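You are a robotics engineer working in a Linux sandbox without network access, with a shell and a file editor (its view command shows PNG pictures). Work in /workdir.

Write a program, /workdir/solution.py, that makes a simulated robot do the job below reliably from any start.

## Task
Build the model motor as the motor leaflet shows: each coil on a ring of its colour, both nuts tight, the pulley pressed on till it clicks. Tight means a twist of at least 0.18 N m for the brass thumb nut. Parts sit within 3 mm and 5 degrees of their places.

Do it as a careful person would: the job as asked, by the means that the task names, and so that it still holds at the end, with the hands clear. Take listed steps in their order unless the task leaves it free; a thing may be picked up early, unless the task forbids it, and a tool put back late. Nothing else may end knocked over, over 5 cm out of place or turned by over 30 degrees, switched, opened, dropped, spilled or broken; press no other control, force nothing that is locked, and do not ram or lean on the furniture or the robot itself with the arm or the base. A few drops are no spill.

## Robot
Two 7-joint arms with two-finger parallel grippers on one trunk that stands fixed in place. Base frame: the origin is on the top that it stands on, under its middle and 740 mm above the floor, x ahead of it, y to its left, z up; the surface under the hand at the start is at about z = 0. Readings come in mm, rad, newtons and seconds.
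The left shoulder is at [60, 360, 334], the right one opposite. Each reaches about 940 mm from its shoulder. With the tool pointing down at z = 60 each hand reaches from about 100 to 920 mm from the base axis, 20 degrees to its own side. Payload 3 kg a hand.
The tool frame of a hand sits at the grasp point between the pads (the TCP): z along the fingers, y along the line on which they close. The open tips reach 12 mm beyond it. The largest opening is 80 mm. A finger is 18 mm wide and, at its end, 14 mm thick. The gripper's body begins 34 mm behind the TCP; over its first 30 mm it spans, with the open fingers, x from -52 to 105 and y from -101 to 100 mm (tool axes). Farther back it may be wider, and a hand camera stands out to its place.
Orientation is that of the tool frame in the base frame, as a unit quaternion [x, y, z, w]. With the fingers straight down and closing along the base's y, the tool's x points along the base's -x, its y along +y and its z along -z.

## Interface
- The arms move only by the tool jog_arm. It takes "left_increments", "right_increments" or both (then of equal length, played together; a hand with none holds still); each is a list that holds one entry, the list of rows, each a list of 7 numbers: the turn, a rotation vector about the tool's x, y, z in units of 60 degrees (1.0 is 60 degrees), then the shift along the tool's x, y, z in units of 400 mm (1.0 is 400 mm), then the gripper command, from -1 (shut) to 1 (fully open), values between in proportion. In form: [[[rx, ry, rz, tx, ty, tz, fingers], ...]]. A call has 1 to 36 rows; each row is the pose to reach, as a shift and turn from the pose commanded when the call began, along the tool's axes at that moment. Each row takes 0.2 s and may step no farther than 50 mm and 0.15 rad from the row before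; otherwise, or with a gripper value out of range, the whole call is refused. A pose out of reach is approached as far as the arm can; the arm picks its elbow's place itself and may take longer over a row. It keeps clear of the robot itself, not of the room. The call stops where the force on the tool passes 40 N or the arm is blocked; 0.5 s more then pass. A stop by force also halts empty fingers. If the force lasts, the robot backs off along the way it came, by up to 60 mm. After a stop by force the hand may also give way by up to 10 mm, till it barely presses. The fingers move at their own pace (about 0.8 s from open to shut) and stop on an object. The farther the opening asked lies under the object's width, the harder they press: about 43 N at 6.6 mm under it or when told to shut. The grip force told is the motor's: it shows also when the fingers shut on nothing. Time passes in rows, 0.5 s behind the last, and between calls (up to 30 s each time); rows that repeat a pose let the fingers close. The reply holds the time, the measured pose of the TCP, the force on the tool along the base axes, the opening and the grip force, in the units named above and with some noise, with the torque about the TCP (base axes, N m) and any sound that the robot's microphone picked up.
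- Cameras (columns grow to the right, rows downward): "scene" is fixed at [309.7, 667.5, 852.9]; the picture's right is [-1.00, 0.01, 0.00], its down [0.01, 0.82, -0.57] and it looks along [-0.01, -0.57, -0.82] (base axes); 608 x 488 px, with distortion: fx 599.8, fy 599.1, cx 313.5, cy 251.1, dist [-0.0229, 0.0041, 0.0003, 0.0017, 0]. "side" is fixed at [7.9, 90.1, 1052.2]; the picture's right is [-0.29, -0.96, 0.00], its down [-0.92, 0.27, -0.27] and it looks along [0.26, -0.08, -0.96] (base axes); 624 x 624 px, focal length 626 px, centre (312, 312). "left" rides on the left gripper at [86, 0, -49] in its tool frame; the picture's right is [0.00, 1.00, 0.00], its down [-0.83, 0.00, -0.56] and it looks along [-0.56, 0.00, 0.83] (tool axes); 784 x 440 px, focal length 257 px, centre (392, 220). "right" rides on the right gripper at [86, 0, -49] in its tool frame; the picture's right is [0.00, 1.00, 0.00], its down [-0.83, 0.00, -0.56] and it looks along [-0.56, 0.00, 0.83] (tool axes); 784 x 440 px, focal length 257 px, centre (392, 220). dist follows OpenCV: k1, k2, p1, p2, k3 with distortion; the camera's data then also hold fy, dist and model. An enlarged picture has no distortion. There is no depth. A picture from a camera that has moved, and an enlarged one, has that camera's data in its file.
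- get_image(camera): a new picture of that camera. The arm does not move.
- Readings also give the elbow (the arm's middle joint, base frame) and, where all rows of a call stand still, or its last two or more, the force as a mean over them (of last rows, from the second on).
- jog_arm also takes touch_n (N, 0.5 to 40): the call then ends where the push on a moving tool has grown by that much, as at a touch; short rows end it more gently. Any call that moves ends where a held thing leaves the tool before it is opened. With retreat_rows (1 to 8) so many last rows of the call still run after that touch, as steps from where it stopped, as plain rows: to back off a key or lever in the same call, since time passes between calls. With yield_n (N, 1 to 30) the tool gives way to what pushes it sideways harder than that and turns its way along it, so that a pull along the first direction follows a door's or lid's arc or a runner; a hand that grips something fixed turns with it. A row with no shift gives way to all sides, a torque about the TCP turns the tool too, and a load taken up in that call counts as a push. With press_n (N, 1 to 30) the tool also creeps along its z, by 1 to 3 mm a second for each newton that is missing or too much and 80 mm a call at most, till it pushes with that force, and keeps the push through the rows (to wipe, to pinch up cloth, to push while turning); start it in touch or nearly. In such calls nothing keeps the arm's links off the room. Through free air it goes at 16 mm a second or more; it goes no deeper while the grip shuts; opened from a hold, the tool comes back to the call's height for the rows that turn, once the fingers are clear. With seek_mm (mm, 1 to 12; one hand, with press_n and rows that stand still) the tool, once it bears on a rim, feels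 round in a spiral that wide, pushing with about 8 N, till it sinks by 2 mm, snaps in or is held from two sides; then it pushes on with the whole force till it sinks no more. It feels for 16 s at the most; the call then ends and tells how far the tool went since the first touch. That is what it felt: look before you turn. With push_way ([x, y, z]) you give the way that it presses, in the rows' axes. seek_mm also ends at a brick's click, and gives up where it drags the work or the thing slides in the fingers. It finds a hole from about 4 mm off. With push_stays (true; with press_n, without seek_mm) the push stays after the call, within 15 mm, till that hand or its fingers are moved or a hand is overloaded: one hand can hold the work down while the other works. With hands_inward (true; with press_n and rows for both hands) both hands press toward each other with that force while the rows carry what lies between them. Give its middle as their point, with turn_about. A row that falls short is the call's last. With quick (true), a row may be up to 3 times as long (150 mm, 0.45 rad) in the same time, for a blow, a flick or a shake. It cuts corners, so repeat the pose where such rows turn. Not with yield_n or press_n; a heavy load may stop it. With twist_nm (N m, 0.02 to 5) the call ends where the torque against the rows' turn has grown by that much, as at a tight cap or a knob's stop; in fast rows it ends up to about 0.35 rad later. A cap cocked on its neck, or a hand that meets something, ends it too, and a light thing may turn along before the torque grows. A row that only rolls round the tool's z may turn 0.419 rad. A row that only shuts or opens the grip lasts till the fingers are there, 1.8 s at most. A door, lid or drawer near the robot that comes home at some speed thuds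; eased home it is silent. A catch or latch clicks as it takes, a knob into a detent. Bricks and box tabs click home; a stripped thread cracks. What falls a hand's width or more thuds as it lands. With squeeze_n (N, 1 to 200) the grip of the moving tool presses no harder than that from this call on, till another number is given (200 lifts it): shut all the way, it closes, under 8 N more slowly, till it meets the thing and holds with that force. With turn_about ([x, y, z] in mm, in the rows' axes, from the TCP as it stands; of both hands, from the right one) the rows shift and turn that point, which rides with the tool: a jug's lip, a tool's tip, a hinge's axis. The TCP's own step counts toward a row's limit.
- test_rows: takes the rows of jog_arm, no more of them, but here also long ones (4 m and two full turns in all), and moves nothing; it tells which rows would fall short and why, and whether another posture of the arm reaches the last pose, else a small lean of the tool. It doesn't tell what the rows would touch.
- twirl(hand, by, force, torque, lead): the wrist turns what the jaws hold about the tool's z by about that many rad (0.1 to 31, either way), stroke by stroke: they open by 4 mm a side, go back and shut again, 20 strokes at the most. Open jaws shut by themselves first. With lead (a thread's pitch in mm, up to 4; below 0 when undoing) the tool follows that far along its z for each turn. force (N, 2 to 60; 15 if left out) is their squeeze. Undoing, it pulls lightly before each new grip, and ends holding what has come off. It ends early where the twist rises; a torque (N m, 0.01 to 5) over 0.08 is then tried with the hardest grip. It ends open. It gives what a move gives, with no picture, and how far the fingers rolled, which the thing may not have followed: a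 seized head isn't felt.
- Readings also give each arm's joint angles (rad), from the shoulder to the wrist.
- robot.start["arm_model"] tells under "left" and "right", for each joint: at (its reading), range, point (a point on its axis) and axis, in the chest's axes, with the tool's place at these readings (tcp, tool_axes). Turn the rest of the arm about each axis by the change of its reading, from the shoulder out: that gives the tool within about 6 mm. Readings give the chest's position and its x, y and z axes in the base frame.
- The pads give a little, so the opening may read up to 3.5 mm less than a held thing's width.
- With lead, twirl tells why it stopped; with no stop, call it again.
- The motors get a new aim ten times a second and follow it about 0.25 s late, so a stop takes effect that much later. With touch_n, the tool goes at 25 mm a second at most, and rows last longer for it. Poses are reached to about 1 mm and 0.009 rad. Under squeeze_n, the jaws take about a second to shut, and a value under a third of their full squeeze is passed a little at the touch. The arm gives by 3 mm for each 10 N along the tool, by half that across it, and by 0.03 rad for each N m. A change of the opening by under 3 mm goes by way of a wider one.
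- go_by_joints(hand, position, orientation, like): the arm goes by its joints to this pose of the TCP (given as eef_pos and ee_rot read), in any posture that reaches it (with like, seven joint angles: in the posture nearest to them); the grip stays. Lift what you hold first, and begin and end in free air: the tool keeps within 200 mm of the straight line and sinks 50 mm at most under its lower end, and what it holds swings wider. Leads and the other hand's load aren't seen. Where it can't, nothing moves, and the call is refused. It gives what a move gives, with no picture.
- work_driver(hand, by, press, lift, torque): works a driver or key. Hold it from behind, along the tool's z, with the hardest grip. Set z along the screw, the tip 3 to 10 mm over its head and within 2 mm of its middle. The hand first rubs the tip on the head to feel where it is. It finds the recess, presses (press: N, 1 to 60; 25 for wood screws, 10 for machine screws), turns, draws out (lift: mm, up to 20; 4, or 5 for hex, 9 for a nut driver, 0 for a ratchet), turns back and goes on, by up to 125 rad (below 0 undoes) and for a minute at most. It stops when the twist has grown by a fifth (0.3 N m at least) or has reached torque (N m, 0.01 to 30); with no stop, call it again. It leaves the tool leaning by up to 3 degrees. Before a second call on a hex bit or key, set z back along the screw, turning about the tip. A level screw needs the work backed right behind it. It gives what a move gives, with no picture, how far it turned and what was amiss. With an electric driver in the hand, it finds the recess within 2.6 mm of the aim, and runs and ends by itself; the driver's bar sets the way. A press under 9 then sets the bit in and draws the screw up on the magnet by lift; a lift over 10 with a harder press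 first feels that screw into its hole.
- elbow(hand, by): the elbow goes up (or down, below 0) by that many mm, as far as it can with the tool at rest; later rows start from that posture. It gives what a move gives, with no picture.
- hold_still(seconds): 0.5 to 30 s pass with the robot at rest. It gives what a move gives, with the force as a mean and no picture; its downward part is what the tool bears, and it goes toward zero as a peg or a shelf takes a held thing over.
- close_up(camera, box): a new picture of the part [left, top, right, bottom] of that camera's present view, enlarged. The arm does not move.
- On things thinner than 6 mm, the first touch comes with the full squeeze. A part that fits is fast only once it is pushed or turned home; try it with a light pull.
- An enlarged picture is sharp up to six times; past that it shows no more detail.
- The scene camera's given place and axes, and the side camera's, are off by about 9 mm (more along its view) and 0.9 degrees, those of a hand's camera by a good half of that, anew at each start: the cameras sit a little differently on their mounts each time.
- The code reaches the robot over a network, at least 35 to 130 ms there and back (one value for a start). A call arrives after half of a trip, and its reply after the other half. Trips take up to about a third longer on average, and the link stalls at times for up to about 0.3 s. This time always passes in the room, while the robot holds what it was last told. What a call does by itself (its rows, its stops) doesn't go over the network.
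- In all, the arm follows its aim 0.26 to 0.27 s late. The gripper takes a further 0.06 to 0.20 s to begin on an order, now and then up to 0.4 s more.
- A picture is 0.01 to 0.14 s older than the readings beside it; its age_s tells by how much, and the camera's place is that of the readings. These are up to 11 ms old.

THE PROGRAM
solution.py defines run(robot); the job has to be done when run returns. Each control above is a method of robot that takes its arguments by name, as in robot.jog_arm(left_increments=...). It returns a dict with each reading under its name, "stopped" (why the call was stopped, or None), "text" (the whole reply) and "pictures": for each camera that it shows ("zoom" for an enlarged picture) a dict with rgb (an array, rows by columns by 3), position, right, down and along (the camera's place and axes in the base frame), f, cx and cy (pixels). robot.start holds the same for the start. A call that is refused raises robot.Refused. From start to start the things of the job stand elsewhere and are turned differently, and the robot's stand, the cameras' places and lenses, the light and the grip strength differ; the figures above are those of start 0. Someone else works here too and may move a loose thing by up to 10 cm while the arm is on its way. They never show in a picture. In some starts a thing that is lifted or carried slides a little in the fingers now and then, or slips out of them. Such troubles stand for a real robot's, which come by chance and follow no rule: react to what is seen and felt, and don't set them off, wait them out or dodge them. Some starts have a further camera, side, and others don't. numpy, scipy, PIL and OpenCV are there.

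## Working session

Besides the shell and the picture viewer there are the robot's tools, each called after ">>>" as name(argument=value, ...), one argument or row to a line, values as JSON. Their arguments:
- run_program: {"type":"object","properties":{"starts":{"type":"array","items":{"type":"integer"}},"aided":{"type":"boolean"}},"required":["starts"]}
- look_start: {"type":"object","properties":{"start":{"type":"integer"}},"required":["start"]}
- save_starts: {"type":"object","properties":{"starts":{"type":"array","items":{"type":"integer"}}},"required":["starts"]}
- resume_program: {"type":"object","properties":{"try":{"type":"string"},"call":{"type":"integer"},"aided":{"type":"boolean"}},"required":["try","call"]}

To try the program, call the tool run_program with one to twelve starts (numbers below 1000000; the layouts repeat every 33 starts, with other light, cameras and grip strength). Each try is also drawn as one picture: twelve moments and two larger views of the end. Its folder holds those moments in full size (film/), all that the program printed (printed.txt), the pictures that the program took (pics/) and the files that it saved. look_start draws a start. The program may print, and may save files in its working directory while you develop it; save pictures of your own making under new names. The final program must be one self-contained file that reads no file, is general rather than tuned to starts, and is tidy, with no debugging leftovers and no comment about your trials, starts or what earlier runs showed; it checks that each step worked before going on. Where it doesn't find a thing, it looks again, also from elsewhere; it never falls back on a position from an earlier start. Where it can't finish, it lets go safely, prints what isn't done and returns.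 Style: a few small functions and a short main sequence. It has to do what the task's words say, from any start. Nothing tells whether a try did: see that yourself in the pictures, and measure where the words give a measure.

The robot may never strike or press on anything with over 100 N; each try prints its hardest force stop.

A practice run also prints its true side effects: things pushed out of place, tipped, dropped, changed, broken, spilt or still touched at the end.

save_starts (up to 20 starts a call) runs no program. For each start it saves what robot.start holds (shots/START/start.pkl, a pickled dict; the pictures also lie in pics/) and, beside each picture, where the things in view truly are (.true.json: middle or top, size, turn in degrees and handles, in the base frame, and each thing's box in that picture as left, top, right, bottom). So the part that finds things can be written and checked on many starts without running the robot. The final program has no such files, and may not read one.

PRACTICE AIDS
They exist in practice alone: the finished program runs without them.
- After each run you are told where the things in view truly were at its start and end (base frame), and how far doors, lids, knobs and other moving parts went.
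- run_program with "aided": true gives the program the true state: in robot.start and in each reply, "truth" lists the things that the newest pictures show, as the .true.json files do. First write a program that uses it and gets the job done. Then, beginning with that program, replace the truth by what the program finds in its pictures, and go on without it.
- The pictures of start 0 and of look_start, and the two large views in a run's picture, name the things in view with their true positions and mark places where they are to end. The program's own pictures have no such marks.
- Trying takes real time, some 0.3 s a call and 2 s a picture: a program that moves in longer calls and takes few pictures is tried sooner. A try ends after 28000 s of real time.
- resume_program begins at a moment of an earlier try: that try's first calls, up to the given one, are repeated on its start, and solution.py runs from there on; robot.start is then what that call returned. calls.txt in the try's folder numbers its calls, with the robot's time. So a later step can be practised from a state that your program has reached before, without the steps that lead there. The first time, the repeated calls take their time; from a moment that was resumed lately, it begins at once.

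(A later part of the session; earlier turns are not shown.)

```bash
cd /workdir; grep -v '^  #' runs/037_start253/log.txt | cut -c1-170 | awk '/===== nut/,0' | grep -v "stroke 0.1 .* None"; grep -v '^  #' runs/037_start271/log.txt | cut -c1-170 | grep -B14 -A8 "same twice"; grep -c "poor route" runs/037_*/log.txt; grep -c "RETREAT" runs/037_*/log.txt; grep "^cpu" runs/037_*/log.txt
```

```text
===== nut 634 wall 07:04:32
   plan left  tilt -15 cost 28 open 36.0 [  70.4 -195.4    7.5] wrist 0
   close look nut [-0.2  0.1  0. ] 0 0.87
   in hand [ 1.3  0.3 -0.1] [ 0.1  0.6 -0. ] [0.72, 0.71, 0.71] at [ 5.8  0.3 17.9]
   motor [ 263.9 -420.    -0.1] [-0.7 -0.8 -0. ] -0.21 0.72
   depth [ 0.  -0.3 10. ]
   SEEK depth [0.4 1.6 5.6]
   motor [ 264.3 -420.    -0.1] [ 0.4 -0.  -0. ] -0.14 0.72
   sits [-0.2  0.6  5.3] 0.4 0.14 0.78
   poor route right [ 150.3 -750.4  380.4] [ 264.5 -335.   132.4] [] [-1.29, -0.48, -0.04, 2.43, -0.02, 1.2, -0.02] [-1.6, 0.33, 1.95, 2.85, 2.48, -0.51, 0.44]
   poor route right [ 150.3 -750.4  380.4] [ 264.5 -335.   132.4] [] [-1.29, -0.48, -0.04, 2.43, -0.02, 1.2, -0.02] [1.85, 0.32, -1.96, 2.85, -2.5, -0.5, -1.23]
   poor route right [ 150.3 -750.4  380.4] [ 264.5 -335.   132.4] [1984, 1984] [-1.29, -0.48, -0.04, 2.43, -0.02, 1.2, -0.02] [-1.6, 0.33, 1.95, 2.85, 2.48, -0.51, -1.91]
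   motor [ 264.5 -419.2   -0.2] [ 0.2  0.8 -0.1] 0.05 0.61
   stroke 0.1 3.2 stopped in row 7 (ri [ 0.1  0.7 -0.7]
   stroke 0.36 3.2 stopped in row 11 (r [ 0.6  1.1 -0.7]
   motor [ 264.8 -419.6   -0.2] [ 0.3 -0.4 -0.1] -0.14 0.67
   sits [-0.3  0.9 -0.4] 0.2 0.69 0.67
===== nut 764 wall 07:14:08
   poor route right [ 264.  -333.9  132.3] [ 384.4 -470.   110.4] [919, 919, 498, 498, 1380, 1380, 393, 393, 1008, 1008] [-1.58, 0.34, 1.95, 2.86, 2.45, -0.52, -1.52] [-0
   plan right  tilt 30 cost 40 open 36.0 [ 382.9 -470.     7.5] wrist 0
   close look nut [-0.4 -0.   0. ] 0 0.85
   in hand [ 0.1 -0.2  0. ] [-0.   0.5 -0. ] [0.74, 0.73, 0.58] at [-9.3 -0.2 17.8]
   motor [ 264.9 -418.3   -0.2] [0.1 1.4 0. ] -0.16 0.76
   depth [0.  0.  9.2]
   SEEK depth [ 0.3 -1.7  6.1]
   motor [ 264.6 -418.6   -0.2] [-0.2 -0.4  0. ] 0.01 0.76
   sits [-0.2 -1.   7.1] 1.5 0.58 0.77
   poor route right [ 265.  -504.6  160.8] [ 264.7 -503.6  132.3] [] [-0.57, -0.26, -0.03, 2.83, -0.04, 1.09, -0.04] [0.79, 0.3, -1.6, 2.7, -2.52, -0.53, -1.88]
   RETREAT right [ 265.  -504.6  160.8] [ 309.  -533.3  302.1] 3
   poor route right [ 309.1 -533.1  302.8] [ 264.7 -503.6  132.3] [] [-0.56, -0.76, -0.04, 2.82, -0.04, 1.1, -0.04] [0.79, 0.3, -1.6, 2.7, -2.52, -0.53, -1.88]
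   poor route right [ 309.1 -533.1  302.8] [ 264.7 -503.6  132.3] [] [-0.56, -0.76, -0.04, 2.82, -0.04, 1.1, -0.04] [0.79, 0.31, -1.6, 2.71, -2.5, -0.54, -0.86]
   poor route right [ 309.1 -533.1  302.8] [ 264.7 -503.6  132.3] [] [-0.56, -0.76, -0.04, 2.82, -0.04, 1.1, -0.04] [0.79, 0.32, -1.61, 2.71, -2.49, -0.54, 0.7]
   poor route right [ 309.1 -533.1  302.8] [ 264.7 -503.6  132.3] [] [-0.56, -0.76, -0.04, 2.82, -0.04, 1.1, -0.04] [-2.01, 0.31, 1.6, 2.7, 2.51, -0.53, -0.38]
   poor route right [ 309.1 -533.1  302.8] [ 264.7 -503.6  132.3] [] [-0.56, -0.76, -0.04, 2.82, -0.04, 1.1, -0.04] [-2.01, 0.29, 1.59, 2.7, 2.53, -0.53, 0.65]
   poor route right [ 309.1 -533.1  302.8] [ 264.7 -503.6  132.3] [] [-0.56, -0.76, -0.04, 2.82, -0.04, 1.1, -0.04] [-2.02, 0.31, 1.6, 2.71, 2.5, -0.54, -1.93]
TROUBLE no hand gets at it 
   poor route right [299.7  23.5 390.7] [ 265.1 -504.8  132.4] [] [0.94, 0.02, 0.2, 1.87, -0.25, 1.8, -0.42] [0.78, 0.29, -1.58, 2.7, -2.54, -0.53, -2.91]
   poor route right [299.7  23.5 390.7] [ 265.1 -504.8  132.4] [40, 110, 40, 110, 40, 110, 40, 110, 40, 110, 136] [0.94, 0.02, 0.2, 1.87, -0.25, 1.8, -0.42] [-1.96, 0.2, 
   motor [ 265.1 -419.    -0.1] [-0.1  0.7  0. ] 0.04 0.6
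   stroke 0.1 4.0 stopped in row 9 (ri [ 0.8 -0.6 -0.6]
   stroke 0.36 4.0 stopped in row 9 (ri [-0.2 -0.4 -0.6]
   motor [ 264.8 -419.3   -0.1] [-0.4 -0.2 -0. ] 0.13 0.7
   sits [-0.3 -0.7  0. ] 0.5 0.76 0.76
===== pulley 938 wall 07:22:00
   poor route right [ 264.9 -504.1  132.3] [ 150. -750.  380.] [] [-2.0, 0.35, 1.61, 2.71, 2.44, -0.56, -2.28] [-1.4, -0.49, 0.05, 2.44, 0.03, 1.19, -1.37]
   RETREAT right [ 264.9 -504.1  132.3] [ 226.9 -586.8  178.1] 3
   poor route right [ 226.7 -586.9  178.1] [ 150. -750.  380.] [] [-2.01, -0.14, 1.62, 2.71, 2.42, -0.57, -2.27] [-1.4, -0.49, 0.05, 2.44, 0.03, 1.19, -1.37]
   RETREAT right [ 226.7 -586.9  178.1] [ 201.9 -639.7  261.3] 3
   poor route right [ 202.1 -639.8  261.1] [ 150. -750.  380.] [957, 957, 957, 957, 957, 957, 957, 957, 957, 957, 309, 309] [-2.02, -0.63, 1.63, 2.71, 2.41, -0.58, -2.26]
   plan left  tilt -30 cost 22 open 44.0 [ 231.5 -257.9    8. ] wrist 0
   close look pulley [-0.4 -1.8  0. ] 0 0.9
   in hand [0.5 0.3 0.3] [ 0.   1.5 -0. ] [0.67, 0.67, 0.67] at [ 7.6  0.3 15.5]
   motor [ 264.8 -419.2   -0. ] [0.1 0.  0.1] 0.02 0.68
   depth [-0.4  0.1 -0.1]
   depth [-0.4  0.1 -0.1]
   depth [-0.4  0.1 -0.1]
cpu 224.985174527 wall 07:23:21
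   plan right  tilt 30 cost 32 open 42.0 [441.1 146.6   5. ] wrist 0
   close look bridge [0.6 0.3 0. ] 0 0.83
   in hand [-0.1 -0.5 -0.1] [ 0.  -0.4 -0.1] [0.81, 0.81, 0.62] at [30.2 -0.5 37.8]
   motor [314.6 -71.2  -0.1] [ 1.1 -0.9  0. ] 0.01 0.88
   depth [ 0.7 -0.3  0.7]
   motor [314.6 -71.   -0.1] [0.  0.2 0. ] -0.02 0.81
   sits [ 0.3 -0.5 -0.1] 0.1 0.83 0.83
===== bush 435 wall 06:55:23
   plan right  tilt -30 cost 216 open 34.0 [ 369.1 -472.1   11.8] wrist 0
   close look bush [-0.6 -2.8 -0.9] 63 0.66
   plan right  tilt -15 cost 210 open 34.0 [ 368.4 -474.9   10.9] wrist 0
   close look bush [0.6 2.5 0.9] 90 0.69
   plan right  tilt -30 cost 215 open 34.0 [ 369.  -472.4   11.8] wrist 0
   close look bush [ 1.1 -2.6 -0.9] 63 0.66
TROUBLE it does not look the same twice 
   plan right  tilt 48 cost 247 open 34.0 [ 369.2 -471.7   11.8] wrist 0
   close look bush [ 0.   0.2 -0. ] 90 0.8
   close look bush [-2.8 -0.6 -0. ] 0 0.67
   plan right  tilt 30 cost 32 open 34.0 [492.3 281.    9. ] wrist 0
   close look bush [ 0.7 -0.2  0. ] 0 0.77
   in hand [ 0.1 -0.3 -0.5] [ 0.  -0.3  0. ] [0.73, 0.7, 0.55] at [-11.   -0.3  22.2]
   motor [314.6 -70.8  -0.1] [0.  0.1 0. ] 0.02 0.79
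   depth [0.3 0.  0.4]
runs/037_start253/log.txt:27
runs/037_start264/log.txt:0
runs/037_start265/log.txt:10
runs/037_start267/log.txt:0
runs/037_start271/log.txt:2
runs/037_start285/log.txt:0
runs/037_start253/log.txt:7
runs/037_start264/log.txt:0
runs/037_start265/log.txt:6
runs/037_start267/log.txt:0
runs/037_start271/log.txt:0
runs/037_start285/log.txt:0
runs/037_start253/log.txt:cpu 224.985174527 wall 07:23:21
runs/037_start264/log.txt:cpu 150.489331074 wall 07:17:24
runs/037_start265/log.txt:cpu 239.187305275 wall 07:26:59
runs/037_start267/log.txt:cpu 126.197275136 wall 07:15:02
runs/037_start271/log.txt:cpu 153.818987863 wall 07:15:56
runs/037_start285/log.txt:cpu 111.696991141 wall 07:12:45
```

```bash
cd /workdir && ls && wc -l src/*.py && cat mk.sh
```

```text
__pycache__
dv.py
ed.py
exp
lg.sh
mk.sh
mont.py
pics
py.sh
runs
shots
solution.py
src
start0
tr.sh
truth.py
v
vis0.py
   72 src/a_head.py
  169 src/b_kit.py
  197 src/c_arm.py
  164 src/d_plan.py
   46 src/dev.py
  183 src/e_see.py
   75 src/f_map.py
  152 src/g_find.py
  221 src/h_bench.py
  364 src/i_handle.py
  116 src/j_main.py
 1759 total
#!/bin/bash
# mk.sh exp.py : dev build
cd /workdir; cat src/[a-z]_*.py src/dev.py "$@" > solution.py; python3 -m py_compile solution.py && echo built
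```

```bash
cd /workdir && cat src/a_head.py src/b_kit.py src/c_arm.py
```

```text
"""Builds the model motor of the leaflet with two arms, guided by the hand cameras and by touch.

Lengths are in mm and the base frame, unless said otherwise. A pose is a position and a rotation matrix.
"""
from collections import Counter
from contextlib import suppress
from dataclasses import dataclass, field, replace
from functools import cache, cached_property
from itertools import islice, product

import cv2
import numpy as np
from scipy.ndimage import gaussian_filter1d, map_coordinates
from scipy.spatial import KDTree
from scipy.spatial.distance import cdist
from scipy.spatial.transform import Rotation

UP = np.array([0.0, 0.0, 1.0])


class Trouble(Exception):
    """A step did not work."""


def unit(v):
    return v / (np.linalg.norm(v, axis=-1, keepdims=True) + 1e-12)


def turn(axis, degrees):
    return Rotation.from_euler(axis, degrees, degrees=True).as_matrix()


def spin(vector):
    return Rotation.from_rotvec(vector).as_matrix()


def swing(a, b):
    """The shortest rotation that takes direction a to direction b."""
    return Rotation.align_vectors([b], [a])[0].as_matrix()


def angle(a, b):
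    return np.degrees(np.arccos(np.clip(np.dot(unit(a), unit(b)), -1, 1)))


def gap(a, b):
    """The distance between two points as seen from above."""
    return np.linalg.norm((np.asarray(a) - b)[..., :2], axis=-1)


def pointing(yaw, tilt=0.0):
    """Fingers down, turned about the vertical, then leant so that the camera rises."""
    return turn("z", yaw) @ np.diag([-1.0, 1.0, -1.0]) @ turn("y", tilt)


def ring(radius, count):
    t = np.linspace(0, 2 * np.pi, count, endpoint=False)
    return radius * np.stack([np.cos(t), np.sin(t), 0 * t], 1)

def line(a, b):
    """Points along a line, each with the stretch of line that it stands for."""
    a, b = np.array(a, float), np.array(b, float)
    count = int(np.linalg.norm(b - a) ** 0.6) + 1
    return np.c_[a + (np.arange(count)[:, None] + 0.5) / count * (b - a), np.tile((b - a) / count, (count, 1))]


def grid(centre, reach, step):
    """Points on a level plane about a centre."""
    x, y = (np.arange(-(r // step), r // step + 1) * step for r in np.broadcast_to(reach, 2))
    return centre + np.stack(np.meshgrid(x, y, [0.0]), -1).reshape(-1, 3)


# ---------------------------------------------------------------- the kit

CORES = ring(44, 6)
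STUDS = np.array([[0.0, 85.0, 0.0], [0.0, -85.0, 0.0]])
SLAB_TOP = 20.0  # of the motor's base plate and of the wooden stand


@dataclass(frozen=True)
class Shape:
    """Upright rods (x, y, radius, bottom, top), blocks (half x, half y, bottom, top), round edges (x, y, radius, z)."""
    rods: tuple = ()
    blocks: tuple = ()
    circles: tuple = ()

    def __add__(self, other):
        return Shape(self.rods + other.rods, self.blocks + other.blocks, self.circles + other.circles)

    def at(self, *places):
        """The shape at each of some places; blocks only change their height."""
        return Shape(tuple((a + x, b + y, r, low + z, top + z) for x, y, z in places for a, b, r, low, top in self.rods),
                     tuple((a, b, low + z, top + z) for x, y, z in places for a, b, low, top in self.blocks),
                     tuple((a + x, b + y, r, c + z) for x, y, z in places for a, b, r, c in self.circles))

    @cached_property
    def height(self):
        return max(solid[-1] for solid in self.rods + self.blocks)

    @cached_property
    def skin(self):
        """Points all over the surface."""
        points = []
        for x, y, radius, bottom, top in self.rods:
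            for z in np.linspace(bottom, top, int((top - bottom) / 7) + 2):
                points.append(ring(radius, max(8, int(radius * (2.2 if z == top else 1.3)))) + [x, y, z])
            points += [ring(r, int(r) + 1) + [x, y, top] for r in np.arange(0, radius - 4, 8)]
        for a, b, bottom, top in self.blocks:
            face, fine = (np.array(list(product(np.linspace(-a, a, int(a / k) + 1), np.linspace(-b, b, int(b / k) + 1), [0])))
                          for k in (4, 1.2))
            rim = fine[(abs(fine[:, 0]) == a) | (abs(fine[:, 1]) == b)]
            points += [face + top * UP, rim + top * UP, rim[::3] + (bottom + top) / 2 * UP, rim[::3] + bottom * UP]
        return np.vstack(points)

    @cached_property
    def boxes(self):
        """A box round each solid: their low corners and their high corners."""
        boxes = np.array([(x - r, y - r, bottom, x + r, y + r, top) for x, y, r, bottom, top in self.rods]
                         + [(-a, -b, bottom, a, b, top) for a, b, bottom, top in self.blocks], float)
        return boxes[:, :3], boxes[:, 3:]

    @cached_property
    def rims(self):
        """The sharp edges, in the form that line gives."""
        parts = []
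        for x, y, radius, z in self.circles:
            points = ring(radius, int(7 * radius ** 0.5))
            parts.append(np.c_[points + [x, y, z], np.cross(UP, points) * 2 * np.pi / len(points)])
        for a, b, *levels in self.blocks:
            corners = [(a, b), (-a, b), (-a, -b), (a, -b), (a, b)]
            parts += [line((*p, z), (*q, z)) for p, q in zip(corners, corners[1:]) for z in levels]
        return np.vstack(parts)


def turned(*profile):
    """A round shape, from the corners (radius, z) of its profile."""
    rods = tuple((0, 0, max(r, s), z, top) for (r, z), (s, top) in zip(profile, profile[1:]) if top > z)
    return Shape(rods, (), tuple((0, 0, *corner) for corner in profile))


def block(half_x, half_y, top):
    return Shape(blocks=((half_x, half_y, 0, top),))


@dataclass(eq=False)
class Kind:
    """What is known of one kind of thing."""
    name: str
    shape: Shape
    tints: tuple = ()  # the tints that show within reach of its middle, each with at least that share
    reach: float = 0.0
    share: float = 0.3
    tilts: tuple = (0, 90)  # in which it can rest; with one over 90 among them, its two ends differ
    width: float = 0.0  # between the pads
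    waist: float = 0.0  # where on its axis it is gripped
    ledge: float = 0.0  # the finger tips stay this far over its foot

    @property
    def small(self):
        return 0 < self.reach < 18 and not self.shape.blocks

    @property
    def reversible(self):
        return max(self.tilts) <= 90


BOBBIN = turned((5.4, 0.9), (6.3, 0), (15, 0.35), (15, 2.3), (14.2, 2.8), (14.2, 21.3), (15, 21.5), (15, 23.5), (6.3, 24),
                (5.4, 23.1))
COILS = {tint: Kind(f"{tint} coil", BOBBIN, (tint,), 15, 0.1, width=30, waist=12, ledge=12)
         for tint in ("red", "yellow", "blue")}
BUSH = Kind("bush", turned((4.2, 1), (5.4, 0), (6.8, 0), (7.8, 1), (7.8, 8), (11.8, 8), (11.8, 17), (10.9, 18), (5.4, 18),
                           (4.2, 17)), ("bronze",), 12, tilts=(0, 63, 90, 180), width=24, waist=13, ledge=9.5)
NUT = Kind("nut", turned((3.2, 0.9), (4.2, 0), (7, 0), (7, 5.5), (12.9, 5.5), (12.9, 14.4), (12.4, 15), (4.2, 15),
                         (3.2, 14.1)), ("yellow",), 13, tilts=(0, 90, 180), width=26, waist=10, ledge=5)
PULLEY = Kind("pulley", turned((3.1, 1.3), (4.2, 0), (17, 0), (17, 3), (12, 7), (12, 9), (17, 13), (17, 16), (4.2, 16),
                               (3.1, 14.7)), ("orange",), 17, width=34, waist=8, ledge=1.5)
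SPACER = Kind("spacer", turned((4.1, 0), (8, 0.25), (8, 59.75), (4.1, 60)), width=16, waist=49)
ROTOR = Kind("rotor", turned((4, 0), (4, 16), (11, 16), (11, 37), (58, 37), (58, 43), (11, 43), (11, 63), (4, 63),
                             (4, 92), (3, 92), (3, 103), (2, 104)),
             ("red", "green"), 54, 0.02, (0, 34, 132), width=8, waist=82)
BRIDGE = Kind("bridge", block(16, 100, 10) + turned((8.2, 10)) + turned((3.8, 10)).at(*STUDS),
              ("green",), 16, 0.4, (0, 6, -6, 14, -14), width=32, waist=5, ledge=1.5)
PLATE = Kind("base plate", block(75, 105, SLAB_TOP) + turned((8, 19.6)) + turned((3, 20), (3, 100)).at(*STUDS)
             + turned((18.3, 20), (13.1, 20), (5, 20), (5, 44), (3.5, 46)).at(*CORES), tuple(COILS), 62, 0.012, (0,))
PEG = turned((4, 0), (4, 14))  # on the stand, inside each spacer
STAND = Kind("stand", block(94, 94, SLAB_TOP), ("wood",), 90, 0.4, (0,))
PARTS = [ROTOR, BRIDGE, PULLEY] + 2 * [*COILS.values(), BUSH, NUT, SPACER]


@dataclass(eq=False)
class Thing:
    """A thing at a pose; its origin is the middle of its foot when it stands as in the leaflet."""
    kind: Kind
    pos: np.ndarray
    rot: np.ndarray = field(default_factory=lambda: np.eye(3))
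    score: float = 0.0  # how well the last pictures bore it out

    @property
    def shape(self):
        return self.kind.shape

    @property
    def axis(self):
        return self.rot[:, 2]

    @property
    def middle(self):
        return self.at(self.shape.height / 2 * UP)

    @property
    def skin(self):
        return self.at(self.shape.skin)

    @property
    def span(self):
        """How wide it is between the pads, when it is given in the tool frame."""
        return self.shape.height if abs(self.axis[1]) > 0.7 else self.kind.width

    def at(self, points):
        return self.pos + np.asarray(points, float) @ self.rot.T

    def moved(self, pos, rot=np.eye(3)):
        """The same thing, carried by a frame that goes from the origin to this pose."""
        return replace(self, pos=pos + rot @ self.pos, rot=rot @ self.rot)

    def within(self, pos, rot):
        """The same thing, given in the frame that has this pose."""
        return self.moved(-rot.T @ pos, rot.T)

    def plus(self, shape):
        """The same thing with a shape added to it."""
        return replace(self, kind=replace(self.kind, shape=self.shape + shape))

    def reversed(self):
        return replace(self, pos=self.at(self.shape.height * UP), rot=self.rot @ turn("x", 180))

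    def covers(self, points):
        """Which points lie over or under its first block."""
        return (abs((points - self.pos) @ self.rot)[..., :2] < self.shape.blocks[0][:2]).all(-1)



# ---------------------------------------------------------------- arms and hands

PAD = np.array([0.0, 0.0, 3.0])  # the pads' middle in the tool frame


@cache
def hand_boxes(opening):
    """The hand as boxes (low corners, high corners) in the tool frame; the fingers and the body come first."""
    w, boxes = opening / 2, []
    for out, back, front in ((15, -6, 12), (21, -14, -6), (27, -34, -14)):
        boxes += [(-10, w, back, 10, w + out, front), (-10, -w - out, back, 10, -w, front)]
    boxes += [(-20, -102, -112, 20, 102, -34), (-32, -60, -112, 32, 60, -70), (-53, -17, -84, 0, 17, -45),
              (74, -16, -84, 109, 16, -48), (0, -8, -98, 80, 8, -68), (-47, -92, -150, 47, 92, -107)]
    boxes = np.array(boxes, float)
    return boxes[:, :3], boxes[:, 3:]


def clearance(pos, rot, boxes, cloud, cap=30.0):
    """How far boxes carried at a pose keep from the points of a cloud; below 0 they reach into it."""
    low, high = (np.float32(corners.T[..., None]) for corners in boxes)
    local = np.float32(rot.T @ cloud.T - (pos @ rot)[:, None])
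    local = local.compress(((local > low.min(1) - cap) & (local < high.max(1) + cap)).all(0), 1)[:, None]
    over = np.maximum(low - local, local - high)
    deepest = over.max(0).min(initial=cap)
    return float(deepest if deepest <= 0 else np.sqrt((np.maximum(over, 0) ** 2).sum(0).min(initial=cap ** 2)))


def lowest(pos, rot, boxes):
    return pos[2] + np.minimum(boxes[0] * rot[2], boxes[1] * rot[2]).sum(1).min()


def least_height(rot, ledge=1.5):
    """How high over a surface the TCP must stay for the hand to clear it, the finger tips by ledge."""
    tips = [corners[:2] for corners in hand_boxes(0.0)]
    return max(ledge - lowest(np.zeros(3), rot, tips), 1.2 - lowest(np.zeros(3), rot, hand_boxes(0.0)))


def wrist(q):
    """0, or 1 or -1 where the wrist is turned over to work near the shoulder; that can't change while holding."""
    return int(q[4] / 1.6)


class Chain:
    """An arm's kinematics, for many postures at once."""

    def __init__(self, model, chest):
        self.zero = np.array(model["at"])
        self.low, self.high = np.array(model["range"]).T
        self.points, self.axes = np.array(model["point"]) + chest, unit(np.array(model["axis"]))
        self.tcp, self.tool = np.array(model["tcp"]) + chest, np.array(model["tool_axes"]).T
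        self.shoulder = self.points[0]

    def forward(self, q):
        rot, shift, points, axes = np.tile(np.eye(3), (len(q), 1, 1)), 0.0, [], []
        for k in range(7):
            points.append(rot @ self.points[k] + shift)
            axes.append(rot @ self.axes[k])
            rot = rot @ spin((q[:, k] - self.zero[k])[:, None] * self.axes[k])
            shift = points[-1] - rot @ self.points[k]
        return rot @ self.tcp + shift, rot @ self.tool, np.stack(points, 1), np.stack(axes, 1)

    def strain(self, q):
        """How far each joint is toward its stop, from -1 to 1."""
        return (2 * q - self.low - self.high) / (self.high - self.low)

    def solve(self, pos, rot, q, steps=40):
        """Postures near q for these poses, kept off the stops, and which of them reach."""
        for step in range(steps):
            now, facing, points, axes = self.forward(q)
            error = np.c_[(pos - now) / 300, Rotation.from_matrix(rot @ facing.transpose(0, 2, 1)).as_rotvec()]
            columns = np.concatenate([np.cross(axes, now[:, None] - points) / 300, axes], 2)
            jacobian = columns.transpose(0, 2, 1)
            inverse = columns @ np.linalg.inv(jacobian @ columns + 1e-3 * np.eye(6))
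            ease = -0.2 * self.strain(q) ** 9 * (step < steps - 6)
            change = ease + (inverse @ (error[..., None] - jacobian @ ease[..., None]))[..., 0]
            change *= np.minimum(1, 0.4 / (abs(change).max(1, keepdims=True) + 1e-9))
            q = np.clip(q + change, self.low + 0.03, self.high - 0.03)
        return q, np.linalg.norm(error, axis=1) < 0.006

    def bearing(self, pos):
        """The turn of the first joint that faces a place."""
        x, y, _ = (pos - self.shoulder).T
        return np.arctan2(y, x) * np.sign(self.axes[0, 2])

    def seeds(self, pos, wrists, since):
        """Postures with some ways of the wrist to search from, and for which position each is."""
        out, over = np.array([(0.9, -0.8, -0.9, 2.4, -0.7, 0.9), (0, 0.35, 0, 2.9, 2.3, 0)])
        mirror = [-1, 1, -1, 1, -1, 1]
        arms = [(0, 0, 0, 2.4, 0, 0.9), out, out * mirror, over, over * mirror]
        if wrist(since):
            arms.append(since[:6] - self.bearing(self.forward(since[None])[0][0]) * np.eye(6)[0])
        postures = np.array([(*arm, roll) for arm in arms for roll in (-2.2, 0.6) if wrist(arm) in wrists])
        owner, pick = np.nonzero(gap(pos, self.shoulder)[:, None] < [400 if wrist(q) else np.inf for q in postures])
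        return postures[pick] + np.outer(self.bearing(pos[owner]), np.eye(7)[0]), owner


class Hand:
    """One arm with its gripper and camera, and the last readings of them."""

    def __init__(self, robot, side):
        self.robot, self.side = robot, side
        self.chain = Chain(robot.start["arm_model"][side], np.array(robot.start["chest position"]))
        self.mount = np.zeros(6)  # the camera's shift and turn from its given place
        self.white = np.ones(3)
        self.held = None  # the held thing, in the tool frame
        self.opening = 80.0
        self.trail = []  # the stops by which it came
        self.read(robot.start)

    def read(self, reply, aim=None):
        """Takes in a reply; aim is the pose last commanded, where that is known."""
        self.pos = np.array(reply[f"{self.side}_eef_pos"])
        self.rot = Rotation.from_quat(reply[f"{self.side}_ee_rot"]).as_matrix()
        self.q = np.array(reply[f"{self.side}_joint angles"])
        self.width = reply[f"{self.side}_width"]
        self.aim = aim if aim and np.linalg.norm(aim[0] - self.pos) < 5 else (self.pos, self.rot)
        if self.held and (self.width < self.held.span - 5 or "left the tool" in str(reply["stopped"])):
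            self.held = None
            raise Trouble("it slipped out of the fingers")
        return reply

    def rows(self, pos, rot, step=40.0, rest=0):
        shift = self.aim[1].T @ (pos - self.aim[0])
        twist = Rotation.from_matrix(self.aim[1].T @ rot).as_rotvec()
        count = int(min(max(np.linalg.norm(shift) / step, np.linalg.norm(twist) / 0.14) + 1, 36 - rest))
        parts = np.minimum(np.arange(1, count + rest + 1) / count, 1)
        rows = [[*(t * twist / np.radians(60)), *(t * shift / 400), self.opening / 40 - 1] for t in parts]
        return {f"{self.side}_increments": [np.array(rows).tolist()]}

    def jog(self, pos=None, rot=None, step=40.0, rest=0, **options):
        """Goes straight to a pose; what is left out of it stays as it is."""
        start = self.aim[0]
        pos, rot = start if pos is None else pos, self.aim[1] if rot is None else rot
        reply = self.robot.jog_arm(**self.rows(pos, rot, step, rest), **options)
        if "press_n" in options or "yield_n" in options:
            return self.read(reply)
        if reply["stopped"]:
            way = unit(pos - start)
            pos = start + way * np.dot(reply[f"{self.side}_eef_pos"] - start, way)
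        return self.read(reply, (pos, rot))

    def roll(self, by, pace=0.4, **options):
        """Rolls round the tool's z by some rad, at so much a row."""
        turns = np.linspace(0, by / np.radians(60), int(abs(by) / pace) + 2)
        rows = [[0, 0, float(t), 0, 0, 0, self.opening / 40 - 1] for t in turns[1:]]
        return self.read(self.robot.jog_arm(**{f"{self.side}_increments": [rows]}, **options))

    def may_reach(self, pos, rot):
        return "no clear posture" not in str(self.robot.test_rows(**self.rows(pos, rot)))

    def can_jog(self, pos, rot):
        return f"{self.side} hand would fall short" not in str(self.robot.test_rows(**self.rows(pos, rot)))

    def fingers(self, opening, squeeze=200):
        self.opening = float(np.clip(opening, 0, 80))
        self.jog(squeeze_n=squeeze)

    def ease(self, pos, rot):
        """Goes to a pose slowly; nothing should be in the way."""
        self.jog(pos, rot, step=10, touch_n=8)
        if np.linalg.norm(self.pos - pos) > 3.5:
            raise Trouble("the hand did not get all the way")

    def release(self, spare=10.0):
        if self.held:
            width, self.held = self.held.span, None
            self.fingers(width + spare)

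    def go(self, pos, rot, q=None, or_straight=True):
        """Goes to a pose by the joints, which is the most exact way, or else straight; False if it does not get there."""
        try:
            reply = self.robot.go_by_joints(hand=self.side, position=pos.tolist(),
                                            orientation=Rotation.from_matrix(rot).as_quat().tolist(),
                                            like=(self.q if q is None else q).tolist())
            self.read(reply, (pos, rot))
        except self.robot.Refused:
            if not (or_straight and self.can_jog(pos, rot)):
                return False
            reply = self.jog(pos, rot, step=20)
        if reply["stopped"]:
            raise Trouble("the arm met something on its way")
        return np.linalg.norm(self.pos - pos) < 8

    def room_at(self, pos, rot, cloud):
        """How far the hand and what it holds would keep from a cloud and the table at a pose."""
        bodies = [(pos, rot, hand_boxes(self.width))]
        if self.held:
            bodies.append((pos + rot @ self.held.pos, rot @ self.held.rot, self.held.shape.boxes))
        return min(min(clearance(*body, cloud), lowest(*body)) for body in bodies)

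    def room_to(self, pos, rot, cloud):
        """The least of that room on the straight way to a pose."""
        twist = Rotation.from_matrix(rot @ self.rot.T).as_rotvec()
        return min(self.room_at(self.pos + t * (pos - self.pos), spin(t * twist) @ self.rot, cloud)
                   for t in np.linspace(0.05, 1, 20))
```

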